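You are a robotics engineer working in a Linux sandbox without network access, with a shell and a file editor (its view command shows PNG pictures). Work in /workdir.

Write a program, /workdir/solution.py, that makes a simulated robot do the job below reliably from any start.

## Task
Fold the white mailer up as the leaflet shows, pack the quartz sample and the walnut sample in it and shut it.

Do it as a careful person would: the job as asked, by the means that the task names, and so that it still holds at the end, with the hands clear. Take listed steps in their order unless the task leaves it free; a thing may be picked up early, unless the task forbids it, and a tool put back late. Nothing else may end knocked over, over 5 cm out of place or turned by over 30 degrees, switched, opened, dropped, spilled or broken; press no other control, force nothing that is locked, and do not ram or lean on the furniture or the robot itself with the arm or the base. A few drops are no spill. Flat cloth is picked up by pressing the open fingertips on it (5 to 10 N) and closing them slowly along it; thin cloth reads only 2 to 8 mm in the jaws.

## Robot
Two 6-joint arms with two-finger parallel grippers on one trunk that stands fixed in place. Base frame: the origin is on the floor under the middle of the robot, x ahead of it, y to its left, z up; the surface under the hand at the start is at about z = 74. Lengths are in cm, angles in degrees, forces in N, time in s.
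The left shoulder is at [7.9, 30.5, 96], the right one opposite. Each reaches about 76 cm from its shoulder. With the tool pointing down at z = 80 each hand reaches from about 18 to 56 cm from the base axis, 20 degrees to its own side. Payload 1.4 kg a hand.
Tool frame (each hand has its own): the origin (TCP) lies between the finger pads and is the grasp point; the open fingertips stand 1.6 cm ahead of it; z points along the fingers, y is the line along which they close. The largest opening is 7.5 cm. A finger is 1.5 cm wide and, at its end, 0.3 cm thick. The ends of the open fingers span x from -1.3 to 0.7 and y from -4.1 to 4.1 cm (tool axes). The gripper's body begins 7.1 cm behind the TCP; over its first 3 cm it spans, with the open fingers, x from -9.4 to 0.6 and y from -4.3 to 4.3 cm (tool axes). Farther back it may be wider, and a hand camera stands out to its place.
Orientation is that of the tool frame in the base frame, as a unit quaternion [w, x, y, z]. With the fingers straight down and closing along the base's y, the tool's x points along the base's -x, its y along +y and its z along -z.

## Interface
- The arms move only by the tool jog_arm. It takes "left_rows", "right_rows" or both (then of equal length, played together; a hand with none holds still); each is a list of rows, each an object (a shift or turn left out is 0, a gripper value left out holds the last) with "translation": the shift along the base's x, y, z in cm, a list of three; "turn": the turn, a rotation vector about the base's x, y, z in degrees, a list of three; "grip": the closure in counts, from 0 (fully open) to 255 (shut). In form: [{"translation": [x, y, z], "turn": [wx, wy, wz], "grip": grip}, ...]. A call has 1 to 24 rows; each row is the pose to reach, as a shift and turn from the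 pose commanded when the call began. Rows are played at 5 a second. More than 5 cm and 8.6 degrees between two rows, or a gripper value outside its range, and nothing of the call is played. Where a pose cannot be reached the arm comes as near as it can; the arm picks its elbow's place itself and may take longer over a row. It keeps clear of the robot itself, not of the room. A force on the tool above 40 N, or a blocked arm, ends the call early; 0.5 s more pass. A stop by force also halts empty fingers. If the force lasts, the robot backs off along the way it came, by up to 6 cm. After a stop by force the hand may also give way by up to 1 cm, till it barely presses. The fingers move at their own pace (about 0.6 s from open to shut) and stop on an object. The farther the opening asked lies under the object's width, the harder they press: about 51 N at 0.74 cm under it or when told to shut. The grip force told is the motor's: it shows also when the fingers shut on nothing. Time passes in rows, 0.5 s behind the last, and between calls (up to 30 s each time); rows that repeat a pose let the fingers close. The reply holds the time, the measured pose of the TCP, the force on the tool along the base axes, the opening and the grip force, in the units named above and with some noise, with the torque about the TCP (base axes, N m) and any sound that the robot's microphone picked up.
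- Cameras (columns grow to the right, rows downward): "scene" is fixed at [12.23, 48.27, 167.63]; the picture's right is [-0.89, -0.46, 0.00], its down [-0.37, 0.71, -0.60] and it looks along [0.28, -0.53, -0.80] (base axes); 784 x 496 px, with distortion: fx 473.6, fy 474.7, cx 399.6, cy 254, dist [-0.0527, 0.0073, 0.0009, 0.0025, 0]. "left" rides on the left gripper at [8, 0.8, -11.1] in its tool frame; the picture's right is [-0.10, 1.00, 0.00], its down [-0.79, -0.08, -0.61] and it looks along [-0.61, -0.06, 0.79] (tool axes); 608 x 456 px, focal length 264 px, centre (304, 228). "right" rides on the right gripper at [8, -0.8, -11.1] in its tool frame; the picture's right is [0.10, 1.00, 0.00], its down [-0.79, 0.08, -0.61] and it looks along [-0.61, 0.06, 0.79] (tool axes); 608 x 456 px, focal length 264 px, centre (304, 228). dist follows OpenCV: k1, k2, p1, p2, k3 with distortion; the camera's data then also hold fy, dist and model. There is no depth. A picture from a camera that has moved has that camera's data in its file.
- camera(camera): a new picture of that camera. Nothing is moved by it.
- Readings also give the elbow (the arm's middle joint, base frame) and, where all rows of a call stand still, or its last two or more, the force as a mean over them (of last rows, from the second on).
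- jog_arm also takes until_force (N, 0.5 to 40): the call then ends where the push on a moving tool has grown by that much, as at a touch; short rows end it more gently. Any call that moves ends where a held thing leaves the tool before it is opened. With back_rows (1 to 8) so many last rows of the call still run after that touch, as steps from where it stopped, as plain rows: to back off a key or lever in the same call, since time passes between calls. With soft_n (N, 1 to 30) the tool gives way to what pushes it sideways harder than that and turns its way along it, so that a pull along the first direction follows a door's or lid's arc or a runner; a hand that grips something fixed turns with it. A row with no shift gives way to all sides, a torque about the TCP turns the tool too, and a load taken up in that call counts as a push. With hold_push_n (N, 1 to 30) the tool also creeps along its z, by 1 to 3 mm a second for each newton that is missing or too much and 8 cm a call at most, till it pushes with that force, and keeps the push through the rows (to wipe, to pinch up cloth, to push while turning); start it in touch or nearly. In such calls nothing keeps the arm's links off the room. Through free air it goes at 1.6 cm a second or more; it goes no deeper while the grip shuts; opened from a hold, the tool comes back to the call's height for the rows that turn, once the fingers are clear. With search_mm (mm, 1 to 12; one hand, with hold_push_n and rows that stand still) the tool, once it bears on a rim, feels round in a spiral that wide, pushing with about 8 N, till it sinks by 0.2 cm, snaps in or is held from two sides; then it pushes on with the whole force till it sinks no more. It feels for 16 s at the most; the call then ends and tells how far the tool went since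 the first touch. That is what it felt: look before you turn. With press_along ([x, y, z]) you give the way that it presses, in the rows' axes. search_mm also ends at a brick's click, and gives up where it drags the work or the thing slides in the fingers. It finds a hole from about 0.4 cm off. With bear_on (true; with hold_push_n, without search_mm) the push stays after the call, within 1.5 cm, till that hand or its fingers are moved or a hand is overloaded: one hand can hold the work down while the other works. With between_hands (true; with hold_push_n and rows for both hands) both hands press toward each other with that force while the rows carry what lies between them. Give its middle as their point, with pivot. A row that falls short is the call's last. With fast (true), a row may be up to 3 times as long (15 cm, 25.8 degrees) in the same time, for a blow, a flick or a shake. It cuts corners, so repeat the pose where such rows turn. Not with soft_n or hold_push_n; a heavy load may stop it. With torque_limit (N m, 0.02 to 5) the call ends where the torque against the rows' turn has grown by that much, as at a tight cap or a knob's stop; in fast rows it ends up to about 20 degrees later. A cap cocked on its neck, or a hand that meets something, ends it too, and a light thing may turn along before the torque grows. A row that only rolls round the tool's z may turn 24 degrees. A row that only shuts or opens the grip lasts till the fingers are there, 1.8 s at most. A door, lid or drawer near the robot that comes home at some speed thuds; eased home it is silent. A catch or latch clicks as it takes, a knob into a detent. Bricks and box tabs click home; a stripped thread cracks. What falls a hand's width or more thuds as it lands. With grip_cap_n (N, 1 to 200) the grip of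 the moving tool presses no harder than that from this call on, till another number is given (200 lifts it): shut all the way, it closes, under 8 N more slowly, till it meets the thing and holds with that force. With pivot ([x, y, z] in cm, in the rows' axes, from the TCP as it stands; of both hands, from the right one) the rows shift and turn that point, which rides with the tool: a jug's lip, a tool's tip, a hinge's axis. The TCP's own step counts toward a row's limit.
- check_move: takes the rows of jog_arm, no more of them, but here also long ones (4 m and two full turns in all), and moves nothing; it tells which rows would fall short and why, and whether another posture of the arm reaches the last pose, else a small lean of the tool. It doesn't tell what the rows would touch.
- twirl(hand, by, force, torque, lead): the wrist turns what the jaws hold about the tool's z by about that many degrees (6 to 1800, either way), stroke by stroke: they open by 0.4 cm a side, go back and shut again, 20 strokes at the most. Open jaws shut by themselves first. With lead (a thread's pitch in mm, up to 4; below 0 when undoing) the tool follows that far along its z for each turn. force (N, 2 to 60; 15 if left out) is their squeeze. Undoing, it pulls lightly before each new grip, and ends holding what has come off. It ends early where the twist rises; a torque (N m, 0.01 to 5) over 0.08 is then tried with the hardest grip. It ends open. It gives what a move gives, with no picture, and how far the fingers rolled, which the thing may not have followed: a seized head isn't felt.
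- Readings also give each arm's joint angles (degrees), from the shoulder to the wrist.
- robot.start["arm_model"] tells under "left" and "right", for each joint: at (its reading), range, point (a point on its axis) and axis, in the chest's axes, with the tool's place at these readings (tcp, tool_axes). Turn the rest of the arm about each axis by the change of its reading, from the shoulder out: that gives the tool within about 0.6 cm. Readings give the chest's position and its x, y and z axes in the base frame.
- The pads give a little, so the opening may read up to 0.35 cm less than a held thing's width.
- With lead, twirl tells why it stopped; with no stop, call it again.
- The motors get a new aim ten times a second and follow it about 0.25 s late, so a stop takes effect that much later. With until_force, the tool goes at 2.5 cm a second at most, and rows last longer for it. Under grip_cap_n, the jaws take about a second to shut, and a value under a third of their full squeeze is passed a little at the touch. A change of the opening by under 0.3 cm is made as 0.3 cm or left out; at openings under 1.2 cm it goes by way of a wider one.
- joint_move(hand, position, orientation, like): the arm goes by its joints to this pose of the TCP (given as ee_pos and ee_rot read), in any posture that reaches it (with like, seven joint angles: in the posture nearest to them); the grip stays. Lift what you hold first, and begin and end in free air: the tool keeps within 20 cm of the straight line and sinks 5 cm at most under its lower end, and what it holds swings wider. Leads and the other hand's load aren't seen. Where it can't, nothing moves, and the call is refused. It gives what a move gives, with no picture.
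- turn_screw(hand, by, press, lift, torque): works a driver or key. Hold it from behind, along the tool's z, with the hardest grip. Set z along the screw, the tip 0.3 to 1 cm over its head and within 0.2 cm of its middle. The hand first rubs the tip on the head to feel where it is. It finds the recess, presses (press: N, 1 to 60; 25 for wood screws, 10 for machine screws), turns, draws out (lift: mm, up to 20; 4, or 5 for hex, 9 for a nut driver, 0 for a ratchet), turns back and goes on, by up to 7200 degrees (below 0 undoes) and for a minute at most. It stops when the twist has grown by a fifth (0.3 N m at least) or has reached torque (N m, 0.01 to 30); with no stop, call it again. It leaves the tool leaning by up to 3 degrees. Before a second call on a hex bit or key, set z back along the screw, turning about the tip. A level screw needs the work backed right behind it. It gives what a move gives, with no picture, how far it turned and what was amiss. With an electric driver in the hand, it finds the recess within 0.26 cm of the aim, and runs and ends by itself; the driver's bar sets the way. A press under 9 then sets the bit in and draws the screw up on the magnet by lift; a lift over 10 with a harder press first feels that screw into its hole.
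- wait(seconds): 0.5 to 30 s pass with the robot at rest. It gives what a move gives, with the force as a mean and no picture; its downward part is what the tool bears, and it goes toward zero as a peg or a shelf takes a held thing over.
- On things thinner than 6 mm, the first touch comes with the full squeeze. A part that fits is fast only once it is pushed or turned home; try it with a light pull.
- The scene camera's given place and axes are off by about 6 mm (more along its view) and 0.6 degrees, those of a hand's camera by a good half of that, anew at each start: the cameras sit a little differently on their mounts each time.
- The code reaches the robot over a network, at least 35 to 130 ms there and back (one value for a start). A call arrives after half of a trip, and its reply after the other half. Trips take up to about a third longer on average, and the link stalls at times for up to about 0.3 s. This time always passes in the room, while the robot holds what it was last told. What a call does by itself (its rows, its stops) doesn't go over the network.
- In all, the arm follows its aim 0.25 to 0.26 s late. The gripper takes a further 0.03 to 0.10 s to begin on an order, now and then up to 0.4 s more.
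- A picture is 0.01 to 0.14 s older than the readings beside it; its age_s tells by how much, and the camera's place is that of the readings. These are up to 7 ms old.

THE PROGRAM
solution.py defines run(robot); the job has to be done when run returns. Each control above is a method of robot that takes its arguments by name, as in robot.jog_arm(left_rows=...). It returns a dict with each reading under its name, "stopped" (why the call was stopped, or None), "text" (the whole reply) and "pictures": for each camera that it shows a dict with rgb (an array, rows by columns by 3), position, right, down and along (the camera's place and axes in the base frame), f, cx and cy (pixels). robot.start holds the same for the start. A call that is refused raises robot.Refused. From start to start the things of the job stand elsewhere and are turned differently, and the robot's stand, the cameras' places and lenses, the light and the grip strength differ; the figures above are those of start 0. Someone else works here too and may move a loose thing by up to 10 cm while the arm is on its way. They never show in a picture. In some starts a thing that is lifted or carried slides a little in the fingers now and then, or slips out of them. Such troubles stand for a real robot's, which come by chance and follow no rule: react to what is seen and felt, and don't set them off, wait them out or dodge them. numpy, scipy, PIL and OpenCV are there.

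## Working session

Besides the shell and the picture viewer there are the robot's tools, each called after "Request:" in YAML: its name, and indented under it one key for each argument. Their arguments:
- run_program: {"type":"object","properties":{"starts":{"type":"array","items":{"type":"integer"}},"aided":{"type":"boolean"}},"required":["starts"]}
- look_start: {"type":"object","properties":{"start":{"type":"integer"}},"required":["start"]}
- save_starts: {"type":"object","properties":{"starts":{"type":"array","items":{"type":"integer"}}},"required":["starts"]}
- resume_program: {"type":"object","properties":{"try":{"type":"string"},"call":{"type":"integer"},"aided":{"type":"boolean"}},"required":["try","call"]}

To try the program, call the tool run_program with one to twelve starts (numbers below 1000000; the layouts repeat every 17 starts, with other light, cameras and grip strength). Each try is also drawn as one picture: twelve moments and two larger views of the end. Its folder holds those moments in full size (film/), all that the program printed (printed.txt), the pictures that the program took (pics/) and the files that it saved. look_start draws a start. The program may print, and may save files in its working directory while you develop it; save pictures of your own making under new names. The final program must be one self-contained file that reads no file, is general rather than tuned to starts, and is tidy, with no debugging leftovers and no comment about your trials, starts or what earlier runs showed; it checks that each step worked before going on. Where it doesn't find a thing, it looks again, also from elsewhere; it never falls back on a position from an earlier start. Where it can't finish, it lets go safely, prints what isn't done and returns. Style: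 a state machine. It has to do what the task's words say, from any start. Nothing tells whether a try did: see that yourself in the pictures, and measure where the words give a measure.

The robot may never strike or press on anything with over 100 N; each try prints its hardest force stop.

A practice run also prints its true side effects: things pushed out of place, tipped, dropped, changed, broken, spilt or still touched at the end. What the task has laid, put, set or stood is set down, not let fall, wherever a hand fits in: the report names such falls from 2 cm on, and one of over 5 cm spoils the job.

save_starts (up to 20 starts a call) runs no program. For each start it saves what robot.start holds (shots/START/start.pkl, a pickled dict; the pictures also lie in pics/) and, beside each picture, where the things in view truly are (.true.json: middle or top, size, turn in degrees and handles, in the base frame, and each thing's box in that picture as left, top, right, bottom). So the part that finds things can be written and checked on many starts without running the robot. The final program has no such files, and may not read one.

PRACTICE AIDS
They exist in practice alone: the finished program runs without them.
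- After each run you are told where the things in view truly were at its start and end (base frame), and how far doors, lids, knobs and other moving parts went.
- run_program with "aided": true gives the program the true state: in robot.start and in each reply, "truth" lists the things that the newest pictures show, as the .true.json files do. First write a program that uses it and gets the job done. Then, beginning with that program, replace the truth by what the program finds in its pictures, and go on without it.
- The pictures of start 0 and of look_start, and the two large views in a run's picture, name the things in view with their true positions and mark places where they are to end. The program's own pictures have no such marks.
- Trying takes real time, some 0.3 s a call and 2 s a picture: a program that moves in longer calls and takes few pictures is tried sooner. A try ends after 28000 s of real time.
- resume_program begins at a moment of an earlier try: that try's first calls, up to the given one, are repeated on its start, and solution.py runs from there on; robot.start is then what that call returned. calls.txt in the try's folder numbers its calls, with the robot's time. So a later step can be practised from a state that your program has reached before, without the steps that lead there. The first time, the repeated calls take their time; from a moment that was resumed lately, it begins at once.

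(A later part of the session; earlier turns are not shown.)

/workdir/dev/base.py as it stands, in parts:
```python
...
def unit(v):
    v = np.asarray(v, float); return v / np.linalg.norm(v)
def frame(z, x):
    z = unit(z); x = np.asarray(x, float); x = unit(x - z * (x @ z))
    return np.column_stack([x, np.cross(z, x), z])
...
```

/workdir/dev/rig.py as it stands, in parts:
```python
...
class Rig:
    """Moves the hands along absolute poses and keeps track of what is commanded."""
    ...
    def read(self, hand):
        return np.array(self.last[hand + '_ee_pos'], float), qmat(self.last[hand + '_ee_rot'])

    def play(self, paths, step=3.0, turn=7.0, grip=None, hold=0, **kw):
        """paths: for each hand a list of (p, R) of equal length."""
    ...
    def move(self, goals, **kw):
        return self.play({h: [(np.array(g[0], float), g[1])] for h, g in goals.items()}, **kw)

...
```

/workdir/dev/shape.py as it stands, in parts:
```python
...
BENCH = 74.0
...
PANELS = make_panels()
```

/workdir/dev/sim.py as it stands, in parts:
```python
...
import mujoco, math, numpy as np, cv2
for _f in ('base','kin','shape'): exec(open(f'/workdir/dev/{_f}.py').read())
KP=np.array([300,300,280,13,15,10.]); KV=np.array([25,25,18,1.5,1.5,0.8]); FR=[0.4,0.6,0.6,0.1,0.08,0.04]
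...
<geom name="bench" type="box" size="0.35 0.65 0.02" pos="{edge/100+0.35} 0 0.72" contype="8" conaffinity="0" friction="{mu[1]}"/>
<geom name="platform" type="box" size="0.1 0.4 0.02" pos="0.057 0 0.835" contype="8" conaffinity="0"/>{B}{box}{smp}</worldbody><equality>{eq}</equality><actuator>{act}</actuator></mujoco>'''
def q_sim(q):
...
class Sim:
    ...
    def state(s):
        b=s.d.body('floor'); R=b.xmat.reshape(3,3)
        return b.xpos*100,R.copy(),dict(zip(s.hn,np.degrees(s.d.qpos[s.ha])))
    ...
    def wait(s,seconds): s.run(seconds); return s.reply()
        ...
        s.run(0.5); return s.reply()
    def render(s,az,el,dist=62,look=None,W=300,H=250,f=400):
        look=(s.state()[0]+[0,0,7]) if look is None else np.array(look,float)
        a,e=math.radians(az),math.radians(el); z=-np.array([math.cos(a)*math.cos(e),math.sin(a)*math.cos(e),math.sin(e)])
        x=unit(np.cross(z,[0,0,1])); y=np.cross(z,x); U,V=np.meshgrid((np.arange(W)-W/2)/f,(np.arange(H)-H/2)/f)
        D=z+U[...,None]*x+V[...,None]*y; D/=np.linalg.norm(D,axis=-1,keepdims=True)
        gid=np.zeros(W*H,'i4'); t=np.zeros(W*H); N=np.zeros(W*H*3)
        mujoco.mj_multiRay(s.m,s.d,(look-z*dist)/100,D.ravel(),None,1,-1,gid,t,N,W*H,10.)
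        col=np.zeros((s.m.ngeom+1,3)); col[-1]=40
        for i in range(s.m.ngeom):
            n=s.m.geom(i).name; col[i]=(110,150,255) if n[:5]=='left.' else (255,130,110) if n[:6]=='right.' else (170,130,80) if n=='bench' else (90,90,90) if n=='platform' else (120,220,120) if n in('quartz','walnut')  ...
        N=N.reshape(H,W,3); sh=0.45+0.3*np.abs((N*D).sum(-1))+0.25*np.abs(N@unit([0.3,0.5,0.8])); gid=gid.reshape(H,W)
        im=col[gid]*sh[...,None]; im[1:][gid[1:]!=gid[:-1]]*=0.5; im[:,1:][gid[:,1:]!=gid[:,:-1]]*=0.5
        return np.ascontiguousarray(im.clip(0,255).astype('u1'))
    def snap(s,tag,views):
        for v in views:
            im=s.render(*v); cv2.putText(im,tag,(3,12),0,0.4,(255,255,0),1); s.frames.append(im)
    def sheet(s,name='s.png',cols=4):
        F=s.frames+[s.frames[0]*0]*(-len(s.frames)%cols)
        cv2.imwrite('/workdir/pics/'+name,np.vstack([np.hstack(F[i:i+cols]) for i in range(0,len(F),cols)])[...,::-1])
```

View /workdir/pics/s.png

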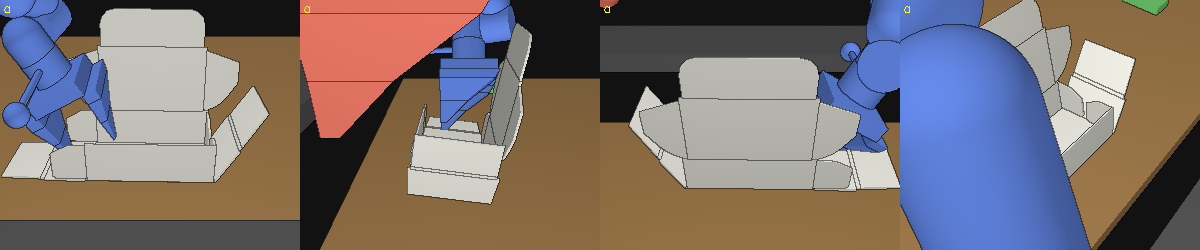

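```bash
cd /workdir
sed -i 's|G=lambda n,rest,m=0.05:f.<geom name="{h}.{n}" {rest}|G=lambda n,rest,m=0.05:f'"'"'<geom name="{h}.{n}" group="{1 if n in ("upper","j1","fore") else 0}" {rest}|; s|<geom name="platform" type|<geom name="platform" group="1" type|; s|D.ravel(),None,1|D.ravel(),np.array([1,0,0,0,0,0],"u1"),1|; s|dist=62,look=None,W=300,H=250,f=400|dist=200,look=None,W=300,H=250,f=1300|' dev/sim.py
cat > dev/lab.py <<'E'
import sys; sys.path.insert(0,'/workdir/dev')
from sim import *
np.set_printoptions(suppress=True,precision=1,linewidth=200)
def note(*a,**k): pass
exec(open('/workdir/dev/rig.py').read())
class Place:
    def __init__(s,c,ex,ey):
        s.o=np.array([c[0],c[1],BENCH]); s.M=np.column_stack([ex,ey,[0,0,1.]])
    def hand(s,tip,back,side,at=(0,0,1.6)):
        R=frame(-s.M@np.array(back,float),s.M@np.array(side,float))
        return s.o+s.M@np.array(tip,float)-R@np.array(at,float),R
def tilt(x=0,y=0): return [math.tan(math.radians(x)),math.tan(math.radians(y)),1]
def aim(az,lean):
    a,t=math.radians(az),math.radians(lean); return [math.cos(a)*math.sin(t),math.sin(a)*math.sin(t),math.cos(t)]
def flat(az): return [math.cos(math.radians(az)),math.sin(math.radians(az)),0]
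def cs(a): return math.cos(math.radians(a)),math.sin(math.radians(a))
def place(S,sx=1):
    c,R,_=S.state(); ex=unit([R[0,0],R[1,0],0]); return Place(c,sx*ex,np.cross([0,0,1],ex))
def show(S,g,tag,views=None,thr=0.3):
    c,R,q=S.state(); yaw=math.degrees(math.atan2(R[1,0],R[0,0]))
    print(f'{tag}: c{c} y{yaw:.0f} t{math.degrees(math.acos(min(1,R[2,2]))):.0f} '+' '.join(f'{n}={a:.0f}' for n,a in q.items() if abs(a)>2.5),
      '|',' '.join(f'{a[0]}{a[a.index("."):] if "." in a else a}/{b}={v:.0f}' for (a,b),v in S.touch.items() if v>thr),
      [(k,v) for k,v in g.last.items() if 'reach' in k] or '',g.last['stopped'] or '')
    S.touch={}
    if views: S.snap(tag,views)
E
cat > /tmp/b1.py <<'E'
exec(open('/workdir/dev/lab.py').read())
edge=float(sys.argv[1]) if len(sys.argv)>1 else 23
S=Sim(edge=edge,c=(edge+14,-6),yaw=0); g=Rig(S); F,K='right','left'; V=[(180,12)]
P=place(S); X=[-1,0,0]
def push(sg,u,a,r,lean):
    c,s=cs(a); return P.hand([u,sg*(5.66+r*c+0.45*s),0.15+r*s-0.45*c],tilt(0,sg*lean),X)
press=lambda z:P.hand([-18,0,z],tilt(35,10),X)
g.move({K:press(4),F:P.hand([4,-15,5],tilt(0,-50),X)},grip={K:255,F:255})
g.move({K:press(-0.9),F:P.hand([4,-15,0.9],tilt(0,-55),X)},step=1); show(S,g,'tip',[(-90,10)])
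g.move({F:P.hand([4,-9.3,0.9],tilt(0,-55),X)},step=1.5); show(S,g,'under',V)
g.move({K:press(4)},step=1); show(S,g,'free'); P=place(S)
hold=lambda z:P.hand([1,3,z],tilt(0,25),X)
g.play({K:[hold(6),hold(1)]}); g.move({K:hold(-1.0)},step=1); show(S,g,'hold',V)
g.play({F:[push(-1,1,a,4.6,l) for a,l in ((25,55),(45,50),(70,45),(90,40),(110,35),(130,30),(155,25))]},step=1.5); S.wait(8); show(S,g,'fold',V)
g.play({F:[push(-1,1,a,4.6,l) for a,l in ((130,30),(110,35),(90,40),(60,45))]},step=1.5); g.move({K:hold(12)}); show(S,g,'rest')
P=place(S)
def grip(a,z=3,lift=0):
    c,s=cs(a); return P.hand([0,-5.66-z*c,0.15+z*s+lift],[0,-c,s],X)
g.play({F:[P.hand([0,-10,9],tilt(0,-20),X),grip(90,9),grip(90)],K:[P.hand([0,32,8],tilt(0,40),X)]*3},grip={F:120}); g.grip({F:255},hold=3); show(S,g,'pinch')
g.move({F:grip(68),K:P.hand([0,32,1],tilt(0,50),X)},step=1,turn=4); show(S,g,'tilt',V)
g.move({K:P.hand([0,25.5,1],tilt(0,55),X)},step=1.5); g.move({K:P.hand([0,24,6],tilt(0,55),X)},step=1.5); show(S,g,'under')
g.move({F:grip(90)},turn=4); g.grip({F:120},hold=2); g.move({F:grip(90,9)}); g.grip({F:255}); show(S,g,'free',V); P=place(S)
hold=lambda z,l=10:P.hand([0,-1.3,z],tilt(0,-l),X)
g.play({F:[hold(9),hold(1)]}); g.move({F:hold(-1.2)},step=1); show(S,g,'hold')
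g.play({K:[push(1,0,a,r,l) for a,r,l in ((30,15,60),(45,10,60),(55,6,60),(65,5,55),(80,5,48),(102,5,42))]},step=1.5); show(S,g,'raise');S.wait(6); show(S,g,'raised',V)
g.play({K:[push(1,0,a,5,l) for a,l in ((80,48),(60,55),(45,60))]},step=1.5); g.move({F:hold(9)}); show(S,g,'rest'); P=place(S)
g.play({F:[P.hand([0,-11,9],tilt(0,-35),X),push(-1,0,70,4.5,50)]})
seq=((60,88,55,50),(75,100,50,50),(90,112,45,50),(105,118,40,55),(120,118,30,55),(135,108,20,58))
g.play({K:[push(1,0,a,5,l) for a,b,l,m in seq],F:[push(-1,0,b,4.2,m) for a,b,l,m in seq]},step=1); show(S,g,'squeeze',V)
g.play({F:[push(-1,0,80,4.2,58),P.hand([0,-20,4],tilt(0,-55),X)]}); show(S,g,'alone')
g.play({K:[push(1,0,a,5,l) for a,l in ((145,12),(158,5))]},step=1); S.wait(8); show(S,g,'pressed',V)
g.play({K:[push(1,0,a,5,l) for a,l in ((135,20),(120,30),(105,40),(90,45),(70,50))]},step=1.5); show(S,g,'rest')
S.sheet()
E
python3 /tmp/b1.py
```

```text
tip: c[36.9 -5.9 75. ] y0 t3  | l.f-0/inner-=23 l.f+1/floor=15 l.f+2/floor=15  
under: c[36.2 -4.1 74.6] y7 t2  | l.f+1/floor=9 l.f+2/floor=9 l.f-0/inner-=13 r.f-0/front=11  
free: c[36.3 -3.9 74.2] y7 t0  | l.f+1/floor=2 l.f+2/floor=2 l.f-0/inner-=6 r.f-0/front=5  
hold: c[36.3 -3.9 74.2] y7 t0  | l.f-0/floor=31  
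fold: c[36.3 -3.9 74.2] y7 t0  | l.f-0/floor=30  
rest: c[36.3 -3.9 74.2] y7 t0  | l.f-0/floor=25  
pinch: c[36.3 -3.9 74.2] y7 t0  |   
tilt: c[36.3 -3.9 74.2] y7 t0  |   
under: c[36.3 -3.9 74.2] y7 t0  |   
free: c[36.3 -3.9 74.2] y7 t0  |   
hold: c[36.3 -3.9 74.2] y7 t0  | r.f+0/floor=24  
raise: c[36.3 -3.9 74.2] y7 t0  | r.f+0/floor=29  
raised: c[36.3 -3.9 74.2] y7 t0  | r.f+0/floor=30  
rest: c[36.3 -3.9 74.2] y7 t0  | r.f+0/floor=26  
squeeze: c[36.3 -3.9 74.2] y7 t0  |   
alone: c[36.3 -3.9 74.2] y7 t0  |   
pressed: c[36.3 -3.9 74.2] y7 t0  |   
rest: c[36.3 -3.9 74.2] y7 t0  |   
```

View /workdir/pics/s.png

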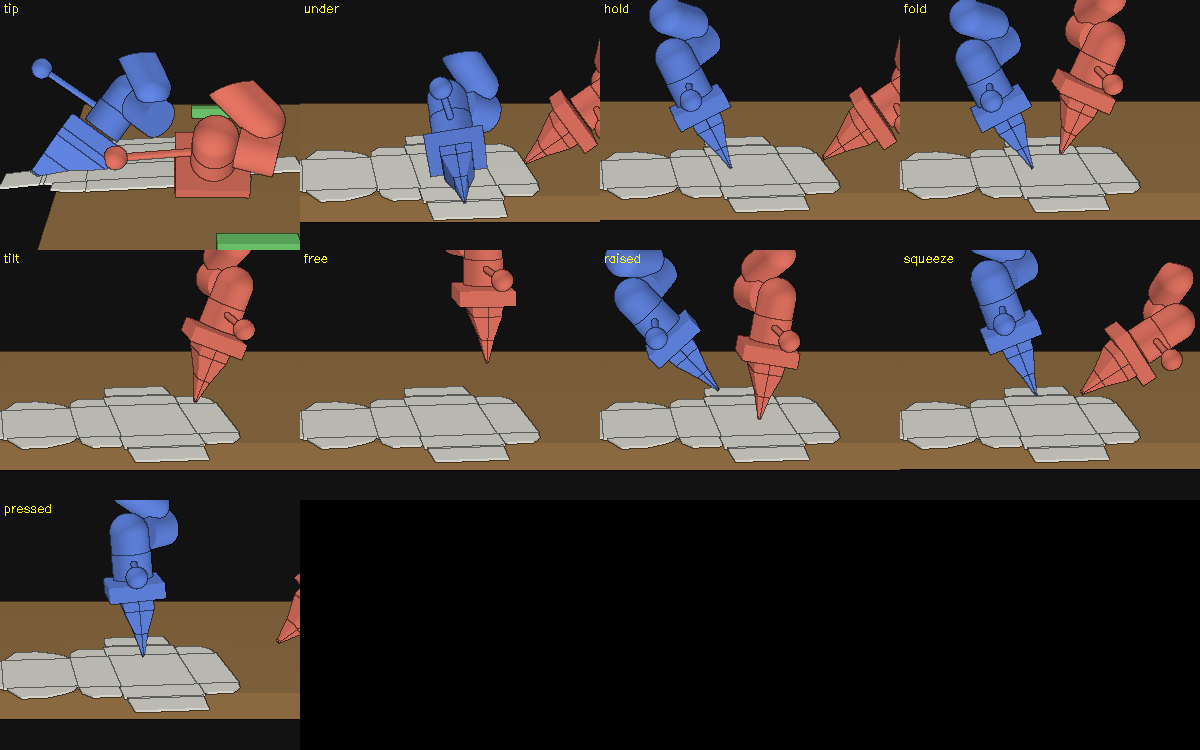

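```bash
cd /workdir; ls dev runs; wc -l dev/*.py
```

```text
dev:
aid.py
base.py
cam.py
dbg.py
e1.py
e2.py
e3.py
e4.py
e5.py
kin.py
lab.py
mont.py
off.py
rig.py
shape.py
sim.py

runs:
002_start15
003_start15
004_start15
005_start15
006_start15
007_start15
008_start15
009_start15
010_start15
011_start15
012_start15
013_start15
014_start15
015_start9
016_start4
017_start9
018_start15
019_start15
020_start9
021_start9
   16 dev/aid.py
   17 dev/base.py
   23 dev/cam.py
   39 dev/dbg.py
   45 dev/e1.py
   14 dev/e2.py
   16 dev/e3.py
   21 dev/e4.py
   12 dev/e5.py
   37 dev/kin.py
   25 dev/lab.py
   10 dev/mont.py
   12 dev/off.py
   70 dev/rig.py
   40 dev/shape.py
  147 dev/sim.py
  544 total
```

```bash
cd /workdir; cat dev/base.py dev/kin.py dev/rig.py dev/dbg.py dev/aid.py dev/shape.py
```

```text
import math
import numpy as np
import cv2
from scipy.spatial.transform import Rotation as Rot

def rotv(v):
    return Rot.from_rotvec(np.radians(np.asarray(v, float))).as_matrix()
def vrot(R):
    return np.degrees(Rot.from_matrix(R).as_rotvec())
def qmat(q):
    return Rot.from_quat([q[1], q[2], q[3], q[0]]).as_matrix()
def unit(v):
    v = np.asarray(v, float); return v / np.linalg.norm(v)
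def frame(z, x):
    z = unit(z); x = np.asarray(x, float); x = unit(x - z * (x @ z))
    return np.column_stack([x, np.cross(z, x), z])
DOWN = frame([0, 0, -1], [-1, 0, 0])

# ---- arm kinematics
BASE = {'left': np.array([6.0, 30.0, 96.0]), 'right': np.array([6.0, -30.0, 96.0])}
L0, L1, L2, L3, ELBOW_OFF = 2.0, 26.4, 25.23, 7.4, 13.77
WRIST = np.array([-4.45, 0.0, -16.6])
LOW = np.array([-148, -88, 2, -88, -88, -118.0])
HIGH = np.array([173, 118, 175, 88, 88, 118.0])

def ik(hand, p, R):
    """Joint angles (yaw, shoulder, elbow, pitch, side, roll), or None out of reach."""
    w = p + R @ WRIST - BASE[hand]
    yaw = math.atan2(w[1], w[0])
    c, s = math.cos(yaw), math.sin(yaw)
    A = np.array([[c, s, 0], [-s, c, 0], [0, 0, 1]]) @ R
    z = A[:, 2]
    side = math.asin(max(-1, min(1, z[1])))
    pitch = math.atan2(z[0], z[2]) % (2 * math.pi)
    n = np.array([math.cos(pitch), 0, -math.sin(pitch)])
    roll = math.atan2(-(n @ A[:, 1]), n @ A[:, 0])
    r = math.hypot(w[0], w[1]) - L0 - L3 * math.sin(pitch)
    h = w[2] - L3 * math.cos(pitch)
    d2 = r * r + h * h
    k = (d2 - L1 * L1 - L2 * L2) / (2 * L1 * L2)
    if abs(k) > 1:
        return None
    bend = math.acos(k)
    sh = math.atan2(r, h) - math.atan2(L2 * math.sin(bend), L1 + L2 * k)
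    q = np.degrees([yaw, sh, bend, pitch - sh - bend, side, roll])
    q[2] += ELBOW_OFF
    q[3] -= ELBOW_OFF
    return q

def margin(hand, p, R):
    q = ik(hand, np.asarray(p, float), R)
    if q is None:
        return -90.0
    return float(min((q - LOW).min(), (HIGH - q).min(), q[2] - ELBOW_OFF - 10))

HANDS = ('left', 'right')

class Rig:
    """Moves the hands along absolute poses and keeps track of what is commanded."""
    def __init__(self, robot):
        self.robot = robot
        self.last = robot.start
        self.cmd = {h: self.read(h) for h in HANDS}
        self.heard = []

    def read(self, hand):
        return np.array(self.last[hand + '_ee_pos'], float), qmat(self.last[hand + '_ee_rot'])

    def play(self, paths, step=3.0, turn=7.0, grip=None, hold=0, **kw):
        """paths: for each hand a list of (p, R) of equal length."""
        hands = list(paths)
        rows = {h: [] for h in hands}
        prev = {h: self.cmd[h] for h in hands}
        for k in range(len(paths[hands[0]])):
            n = 1
            for h in hands:
                p, R = paths[h][k]
                n = max(n, np.linalg.norm(p - prev[h][0]) / step, np.linalg.norm(vrot(R @ prev[h][1].T)) / turn)
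            n = int(math.ceil(n - 1e-6))
            for h in hands:
                (p0, R0), (p, R) = prev[h], paths[h][k]
                w = vrot(R @ R0.T)
                rows[h] += [(p0 + (p - p0) * i / n, rotv(w * i / n) @ R0) for i in range(1, n + 1)]
                prev[h] = (np.array(p, float), R)
        for h in hands:
            rows[h] += [rows[h][-1]] * hold
            m = min(margin(h, *r) for r in rows[h])
            if m < 0: print('WARN unreachable', h, round(m, 1), rows[h][-1][0].round(1))
        total = len(rows[hands[0]])
        for k in range(0, total, 24):
            args = {}
            for h in hands:
                pc, Rc = self.cmd[h]
                part = rows[h][k:k + 24]
                args[h + '_rows'] = [dict(translation=(p - pc).tolist(), turn=vrot(R @ Rc.T).tolist()) for p, R in part]
                if grip and h in grip:
                    for row in args[h + '_rows']:
                        row['grip'] = int(grip[h])
                self.cmd[h] = part[-1]
            self.last = self.robot.jog_arm(**args, **kw)
            note(self, 'jog')
            short = any('reach' in key for key in self.last)
            if self.last['stopped'] or short or 'hold_push_n' in kw:
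                for h in hands:
                    self.cmd[h] = self.read(h)
            if self.last['stopped'] or short:
                return False
        return True

    def move(self, goals, **kw):
        return self.play({h: [(np.array(g[0], float), g[1])] for h, g in goals.items()}, **kw)

    def grip(self, grips, **kw):
        return self.move({h: self.cmd[h] for h in grips}, grip=grips, **kw)

    def wait(self, s):
        self.last = self.robot.wait(seconds=s)
        note(self, 'wait')

    def look(self, camera):
        reply = self.robot.camera(camera=camera)
        pic = reply['pictures'][camera]
        note(self, 'pic', camera, pic, reply)
        return pic

import pickle, atexit
LOG = []
NCALL = [0]
KNOWN = ('stopped','text','time_s','pictures','truth','chest position','chest axes','taken')
def note(rig, kind, camera=None, pic=None, reply=None):
    NCALL[0] += 1
    r = reply or rig.last
    e = dict(kind=kind, n=NCALL[0], camera=camera, pic=pic, truth=r.get('truth'), cmd=dict(rig.cmd), last={k: v for k, v in rig.last.items() if k not in ('pictures','truth','arm_model')})
    LOG.append(e)
    if kind != 'pic':
        extra = {k: v for k, v in r.items() if k not in KNOWN and not any(k.endswith(s) for s in ('ee_pos','ee_rot','contact_force','moment','opening','grasp_force','joint angles','elbow','mean force',"tool's z of"))}
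        if extra or r['stopped']: out('   !', NCALL[0], r['stopped'], extra)
OUT = []
def out(*a):
    OUT.append(' '.join(str(x) for x in a))
    open('out.txt', 'w').write('\n'.join(OUT) + '\n')
def dump():
    pickle.dump(LOG, open('log.pkl', 'wb'))
SHORT = {'front wall':'F','back wall':'B','left front ear':'lfe','right front ear':'rfe','left back ear':'lbe','right back ear':'rbe','left outer wall':'lo','left wall top':'lt','left inner wall':'li','right outer wall':'ro','right wall top':'rt','right inner wall':'ri','left lid wing':'lw','right lid wing':'rw'}
def truth_of(rig):
    for e in LOG[::-1]:
        if e['truth']: return {t['name']: t for t in e['truth']}
    return {t['name']: t for t in rig.robot.start.get('truth', [])}
def show(rig, tag=''):
    T = truth_of(rig); s = ''
    m = T.get('white mailer')
    if m: s += f"{m['centre']} y{m['yaw']} t{m['tilt']} "
    s += ' '.join(f"{SHORT.get(n[13:], n[13:])}={t['now']:.1f}" for n, t in T.items() if 'now' in t and abs(t["now"]) > 0.15)
    L = rig.last
    out(f"[{NCALL[0]} t={L['time_s']}] {tag}: {s}")
def showarm(rig, h):
    L = rig.last; p, R = rig.read(h)
    out(f"      {h} read-cmd {(p - rig.cmd[h][0]).round(2)} {vrot(R @ rig.cmd[h][1].T).round(1)} p {p} F {L[h+'_contact_force']} open {L[h+'_opening']}")
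def run(robot):
    try:
        main(Rig(robot))
    finally:
        dump()

C = np.array([44.5,-3.3,74.0]); RB = rotv([0,0,-92.3])
ERR = {'right': (np.array([0.45,-0.4,-0.28]), rotv([-0.2,0.4,1.3])), 'left': (np.array([0.8,0.2,-0.8]), rotv([2,-2,-1.8]))}
def tip(h, p, z, x, at=(-0.3,0,1.6)):
    R = RB @ frame(z, x); P = C + RB @ np.array(p, float) - R @ np.array(at)
    return P - ERR[h][0], ERR[h][1].T @ R
def lean(dx, dy): return [math.tan(math.radians(dx)), math.tan(math.radians(dy)), -1]
def sync(g):
    global C, RB
    T = truth_of(g)
    if 'white mailer' in T:
        m = T['white mailer']; C = np.array(m['centre'][:2]+[74.0])
def aim(az, tilt):
    a, t = math.radians(az), math.radians(tilt)
    return np.array([math.cos(a)*math.sin(t), math.sin(a)*math.sin(t), -math.cos(t)])
def side(az, s): a = math.radians(az); return s*np.array([math.sin(a), -math.cos(a), 0])

# ---- the mailer's blank: x to the right, y toward the lid, in cm
THICK = 0.3
BENCH = 74.0


def mirrored(points, sx, sy=1):
    return [(sx * x, sy * y) for x, y in points]


def both_halves(points):
    return points + mirrored(points, -1)[::-1]


def make_panels():
    """For each panel its parent, a point on its crease, the way it points when flat, and its outline."""
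    ear = [(9.49, 5.98), (14.4, 5.98), (14.8, 6.4), (14.8, 10.2), (12.25, 11.62), (9.49, 11.8)]
    wing = [(8.75, 12.15), (9.5, 12.2), (10.5, 12.65), (11.5, 13.3), (12.5, 14.4), (14.17, 16.9), (14.17, 20.45),
            (8.75, 22.35)]
    tuck = [(8.3, 22.9), (8.3, 26.32), (7.98, 27.52), (7.1, 28.4), (5.9, 28.72)]
    panels = {
        'floor': (None, (0, 0), (0, 1), both_halves([(9.85, -5.66), (9.85, 5.66)])),
        'front': ('floor', (0, -5.66), (0, -1), both_halves([(9.6, -5.66), (9.6, -12.0)])),
        'back': ('floor', (0, 5.66), (0, 1), both_halves([(9.6, 5.66), (9.6, 11.95)])),
        'lid': ('back', (0, 11.95), (0, 1), both_halves([(8.8, 11.95), (8.8, 22.9)])),
        'tuck': ('lid', (0, 22.9), (0, 1), both_halves(tuck)),
    }
    for s, tag in ((1, '+'), (-1, '-')):
        def strip(x0, y0, x1, y1):
            return mirrored([(x0, -y0), (x1, -y1), (x1, y1), (x0, y0)], s)
        panels['front ear' + tag] = ('front', (s * 9.49, 0), (s, 0), mirrored(ear, s, -1))
        panels['back ear' + tag] = ('back', (s * 9.49, 0), (s, 0), mirrored(ear, s))
        panels['outer' + tag] = ('floor', (s * 9.85, 0), (s, 0), strip(9.85, 5.84, 16.15, 5.84))
        panels['rim' + tag] = ('outer' + tag, (s * 16.15, 0), (s, 0), strip(16.15, 5.44, 16.82, 5.44))
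        panels['inner' + tag] = ('rim' + tag, (s * 16.82, 0), (s, 0), strip(16.82, 5.44, 23.0, 5.12))
        panels['wing' + tag] = ('lid', (s * 8.75, 0), (s, 0), mirrored(wing, s))
    return panels


PANELS = make_panels()
```

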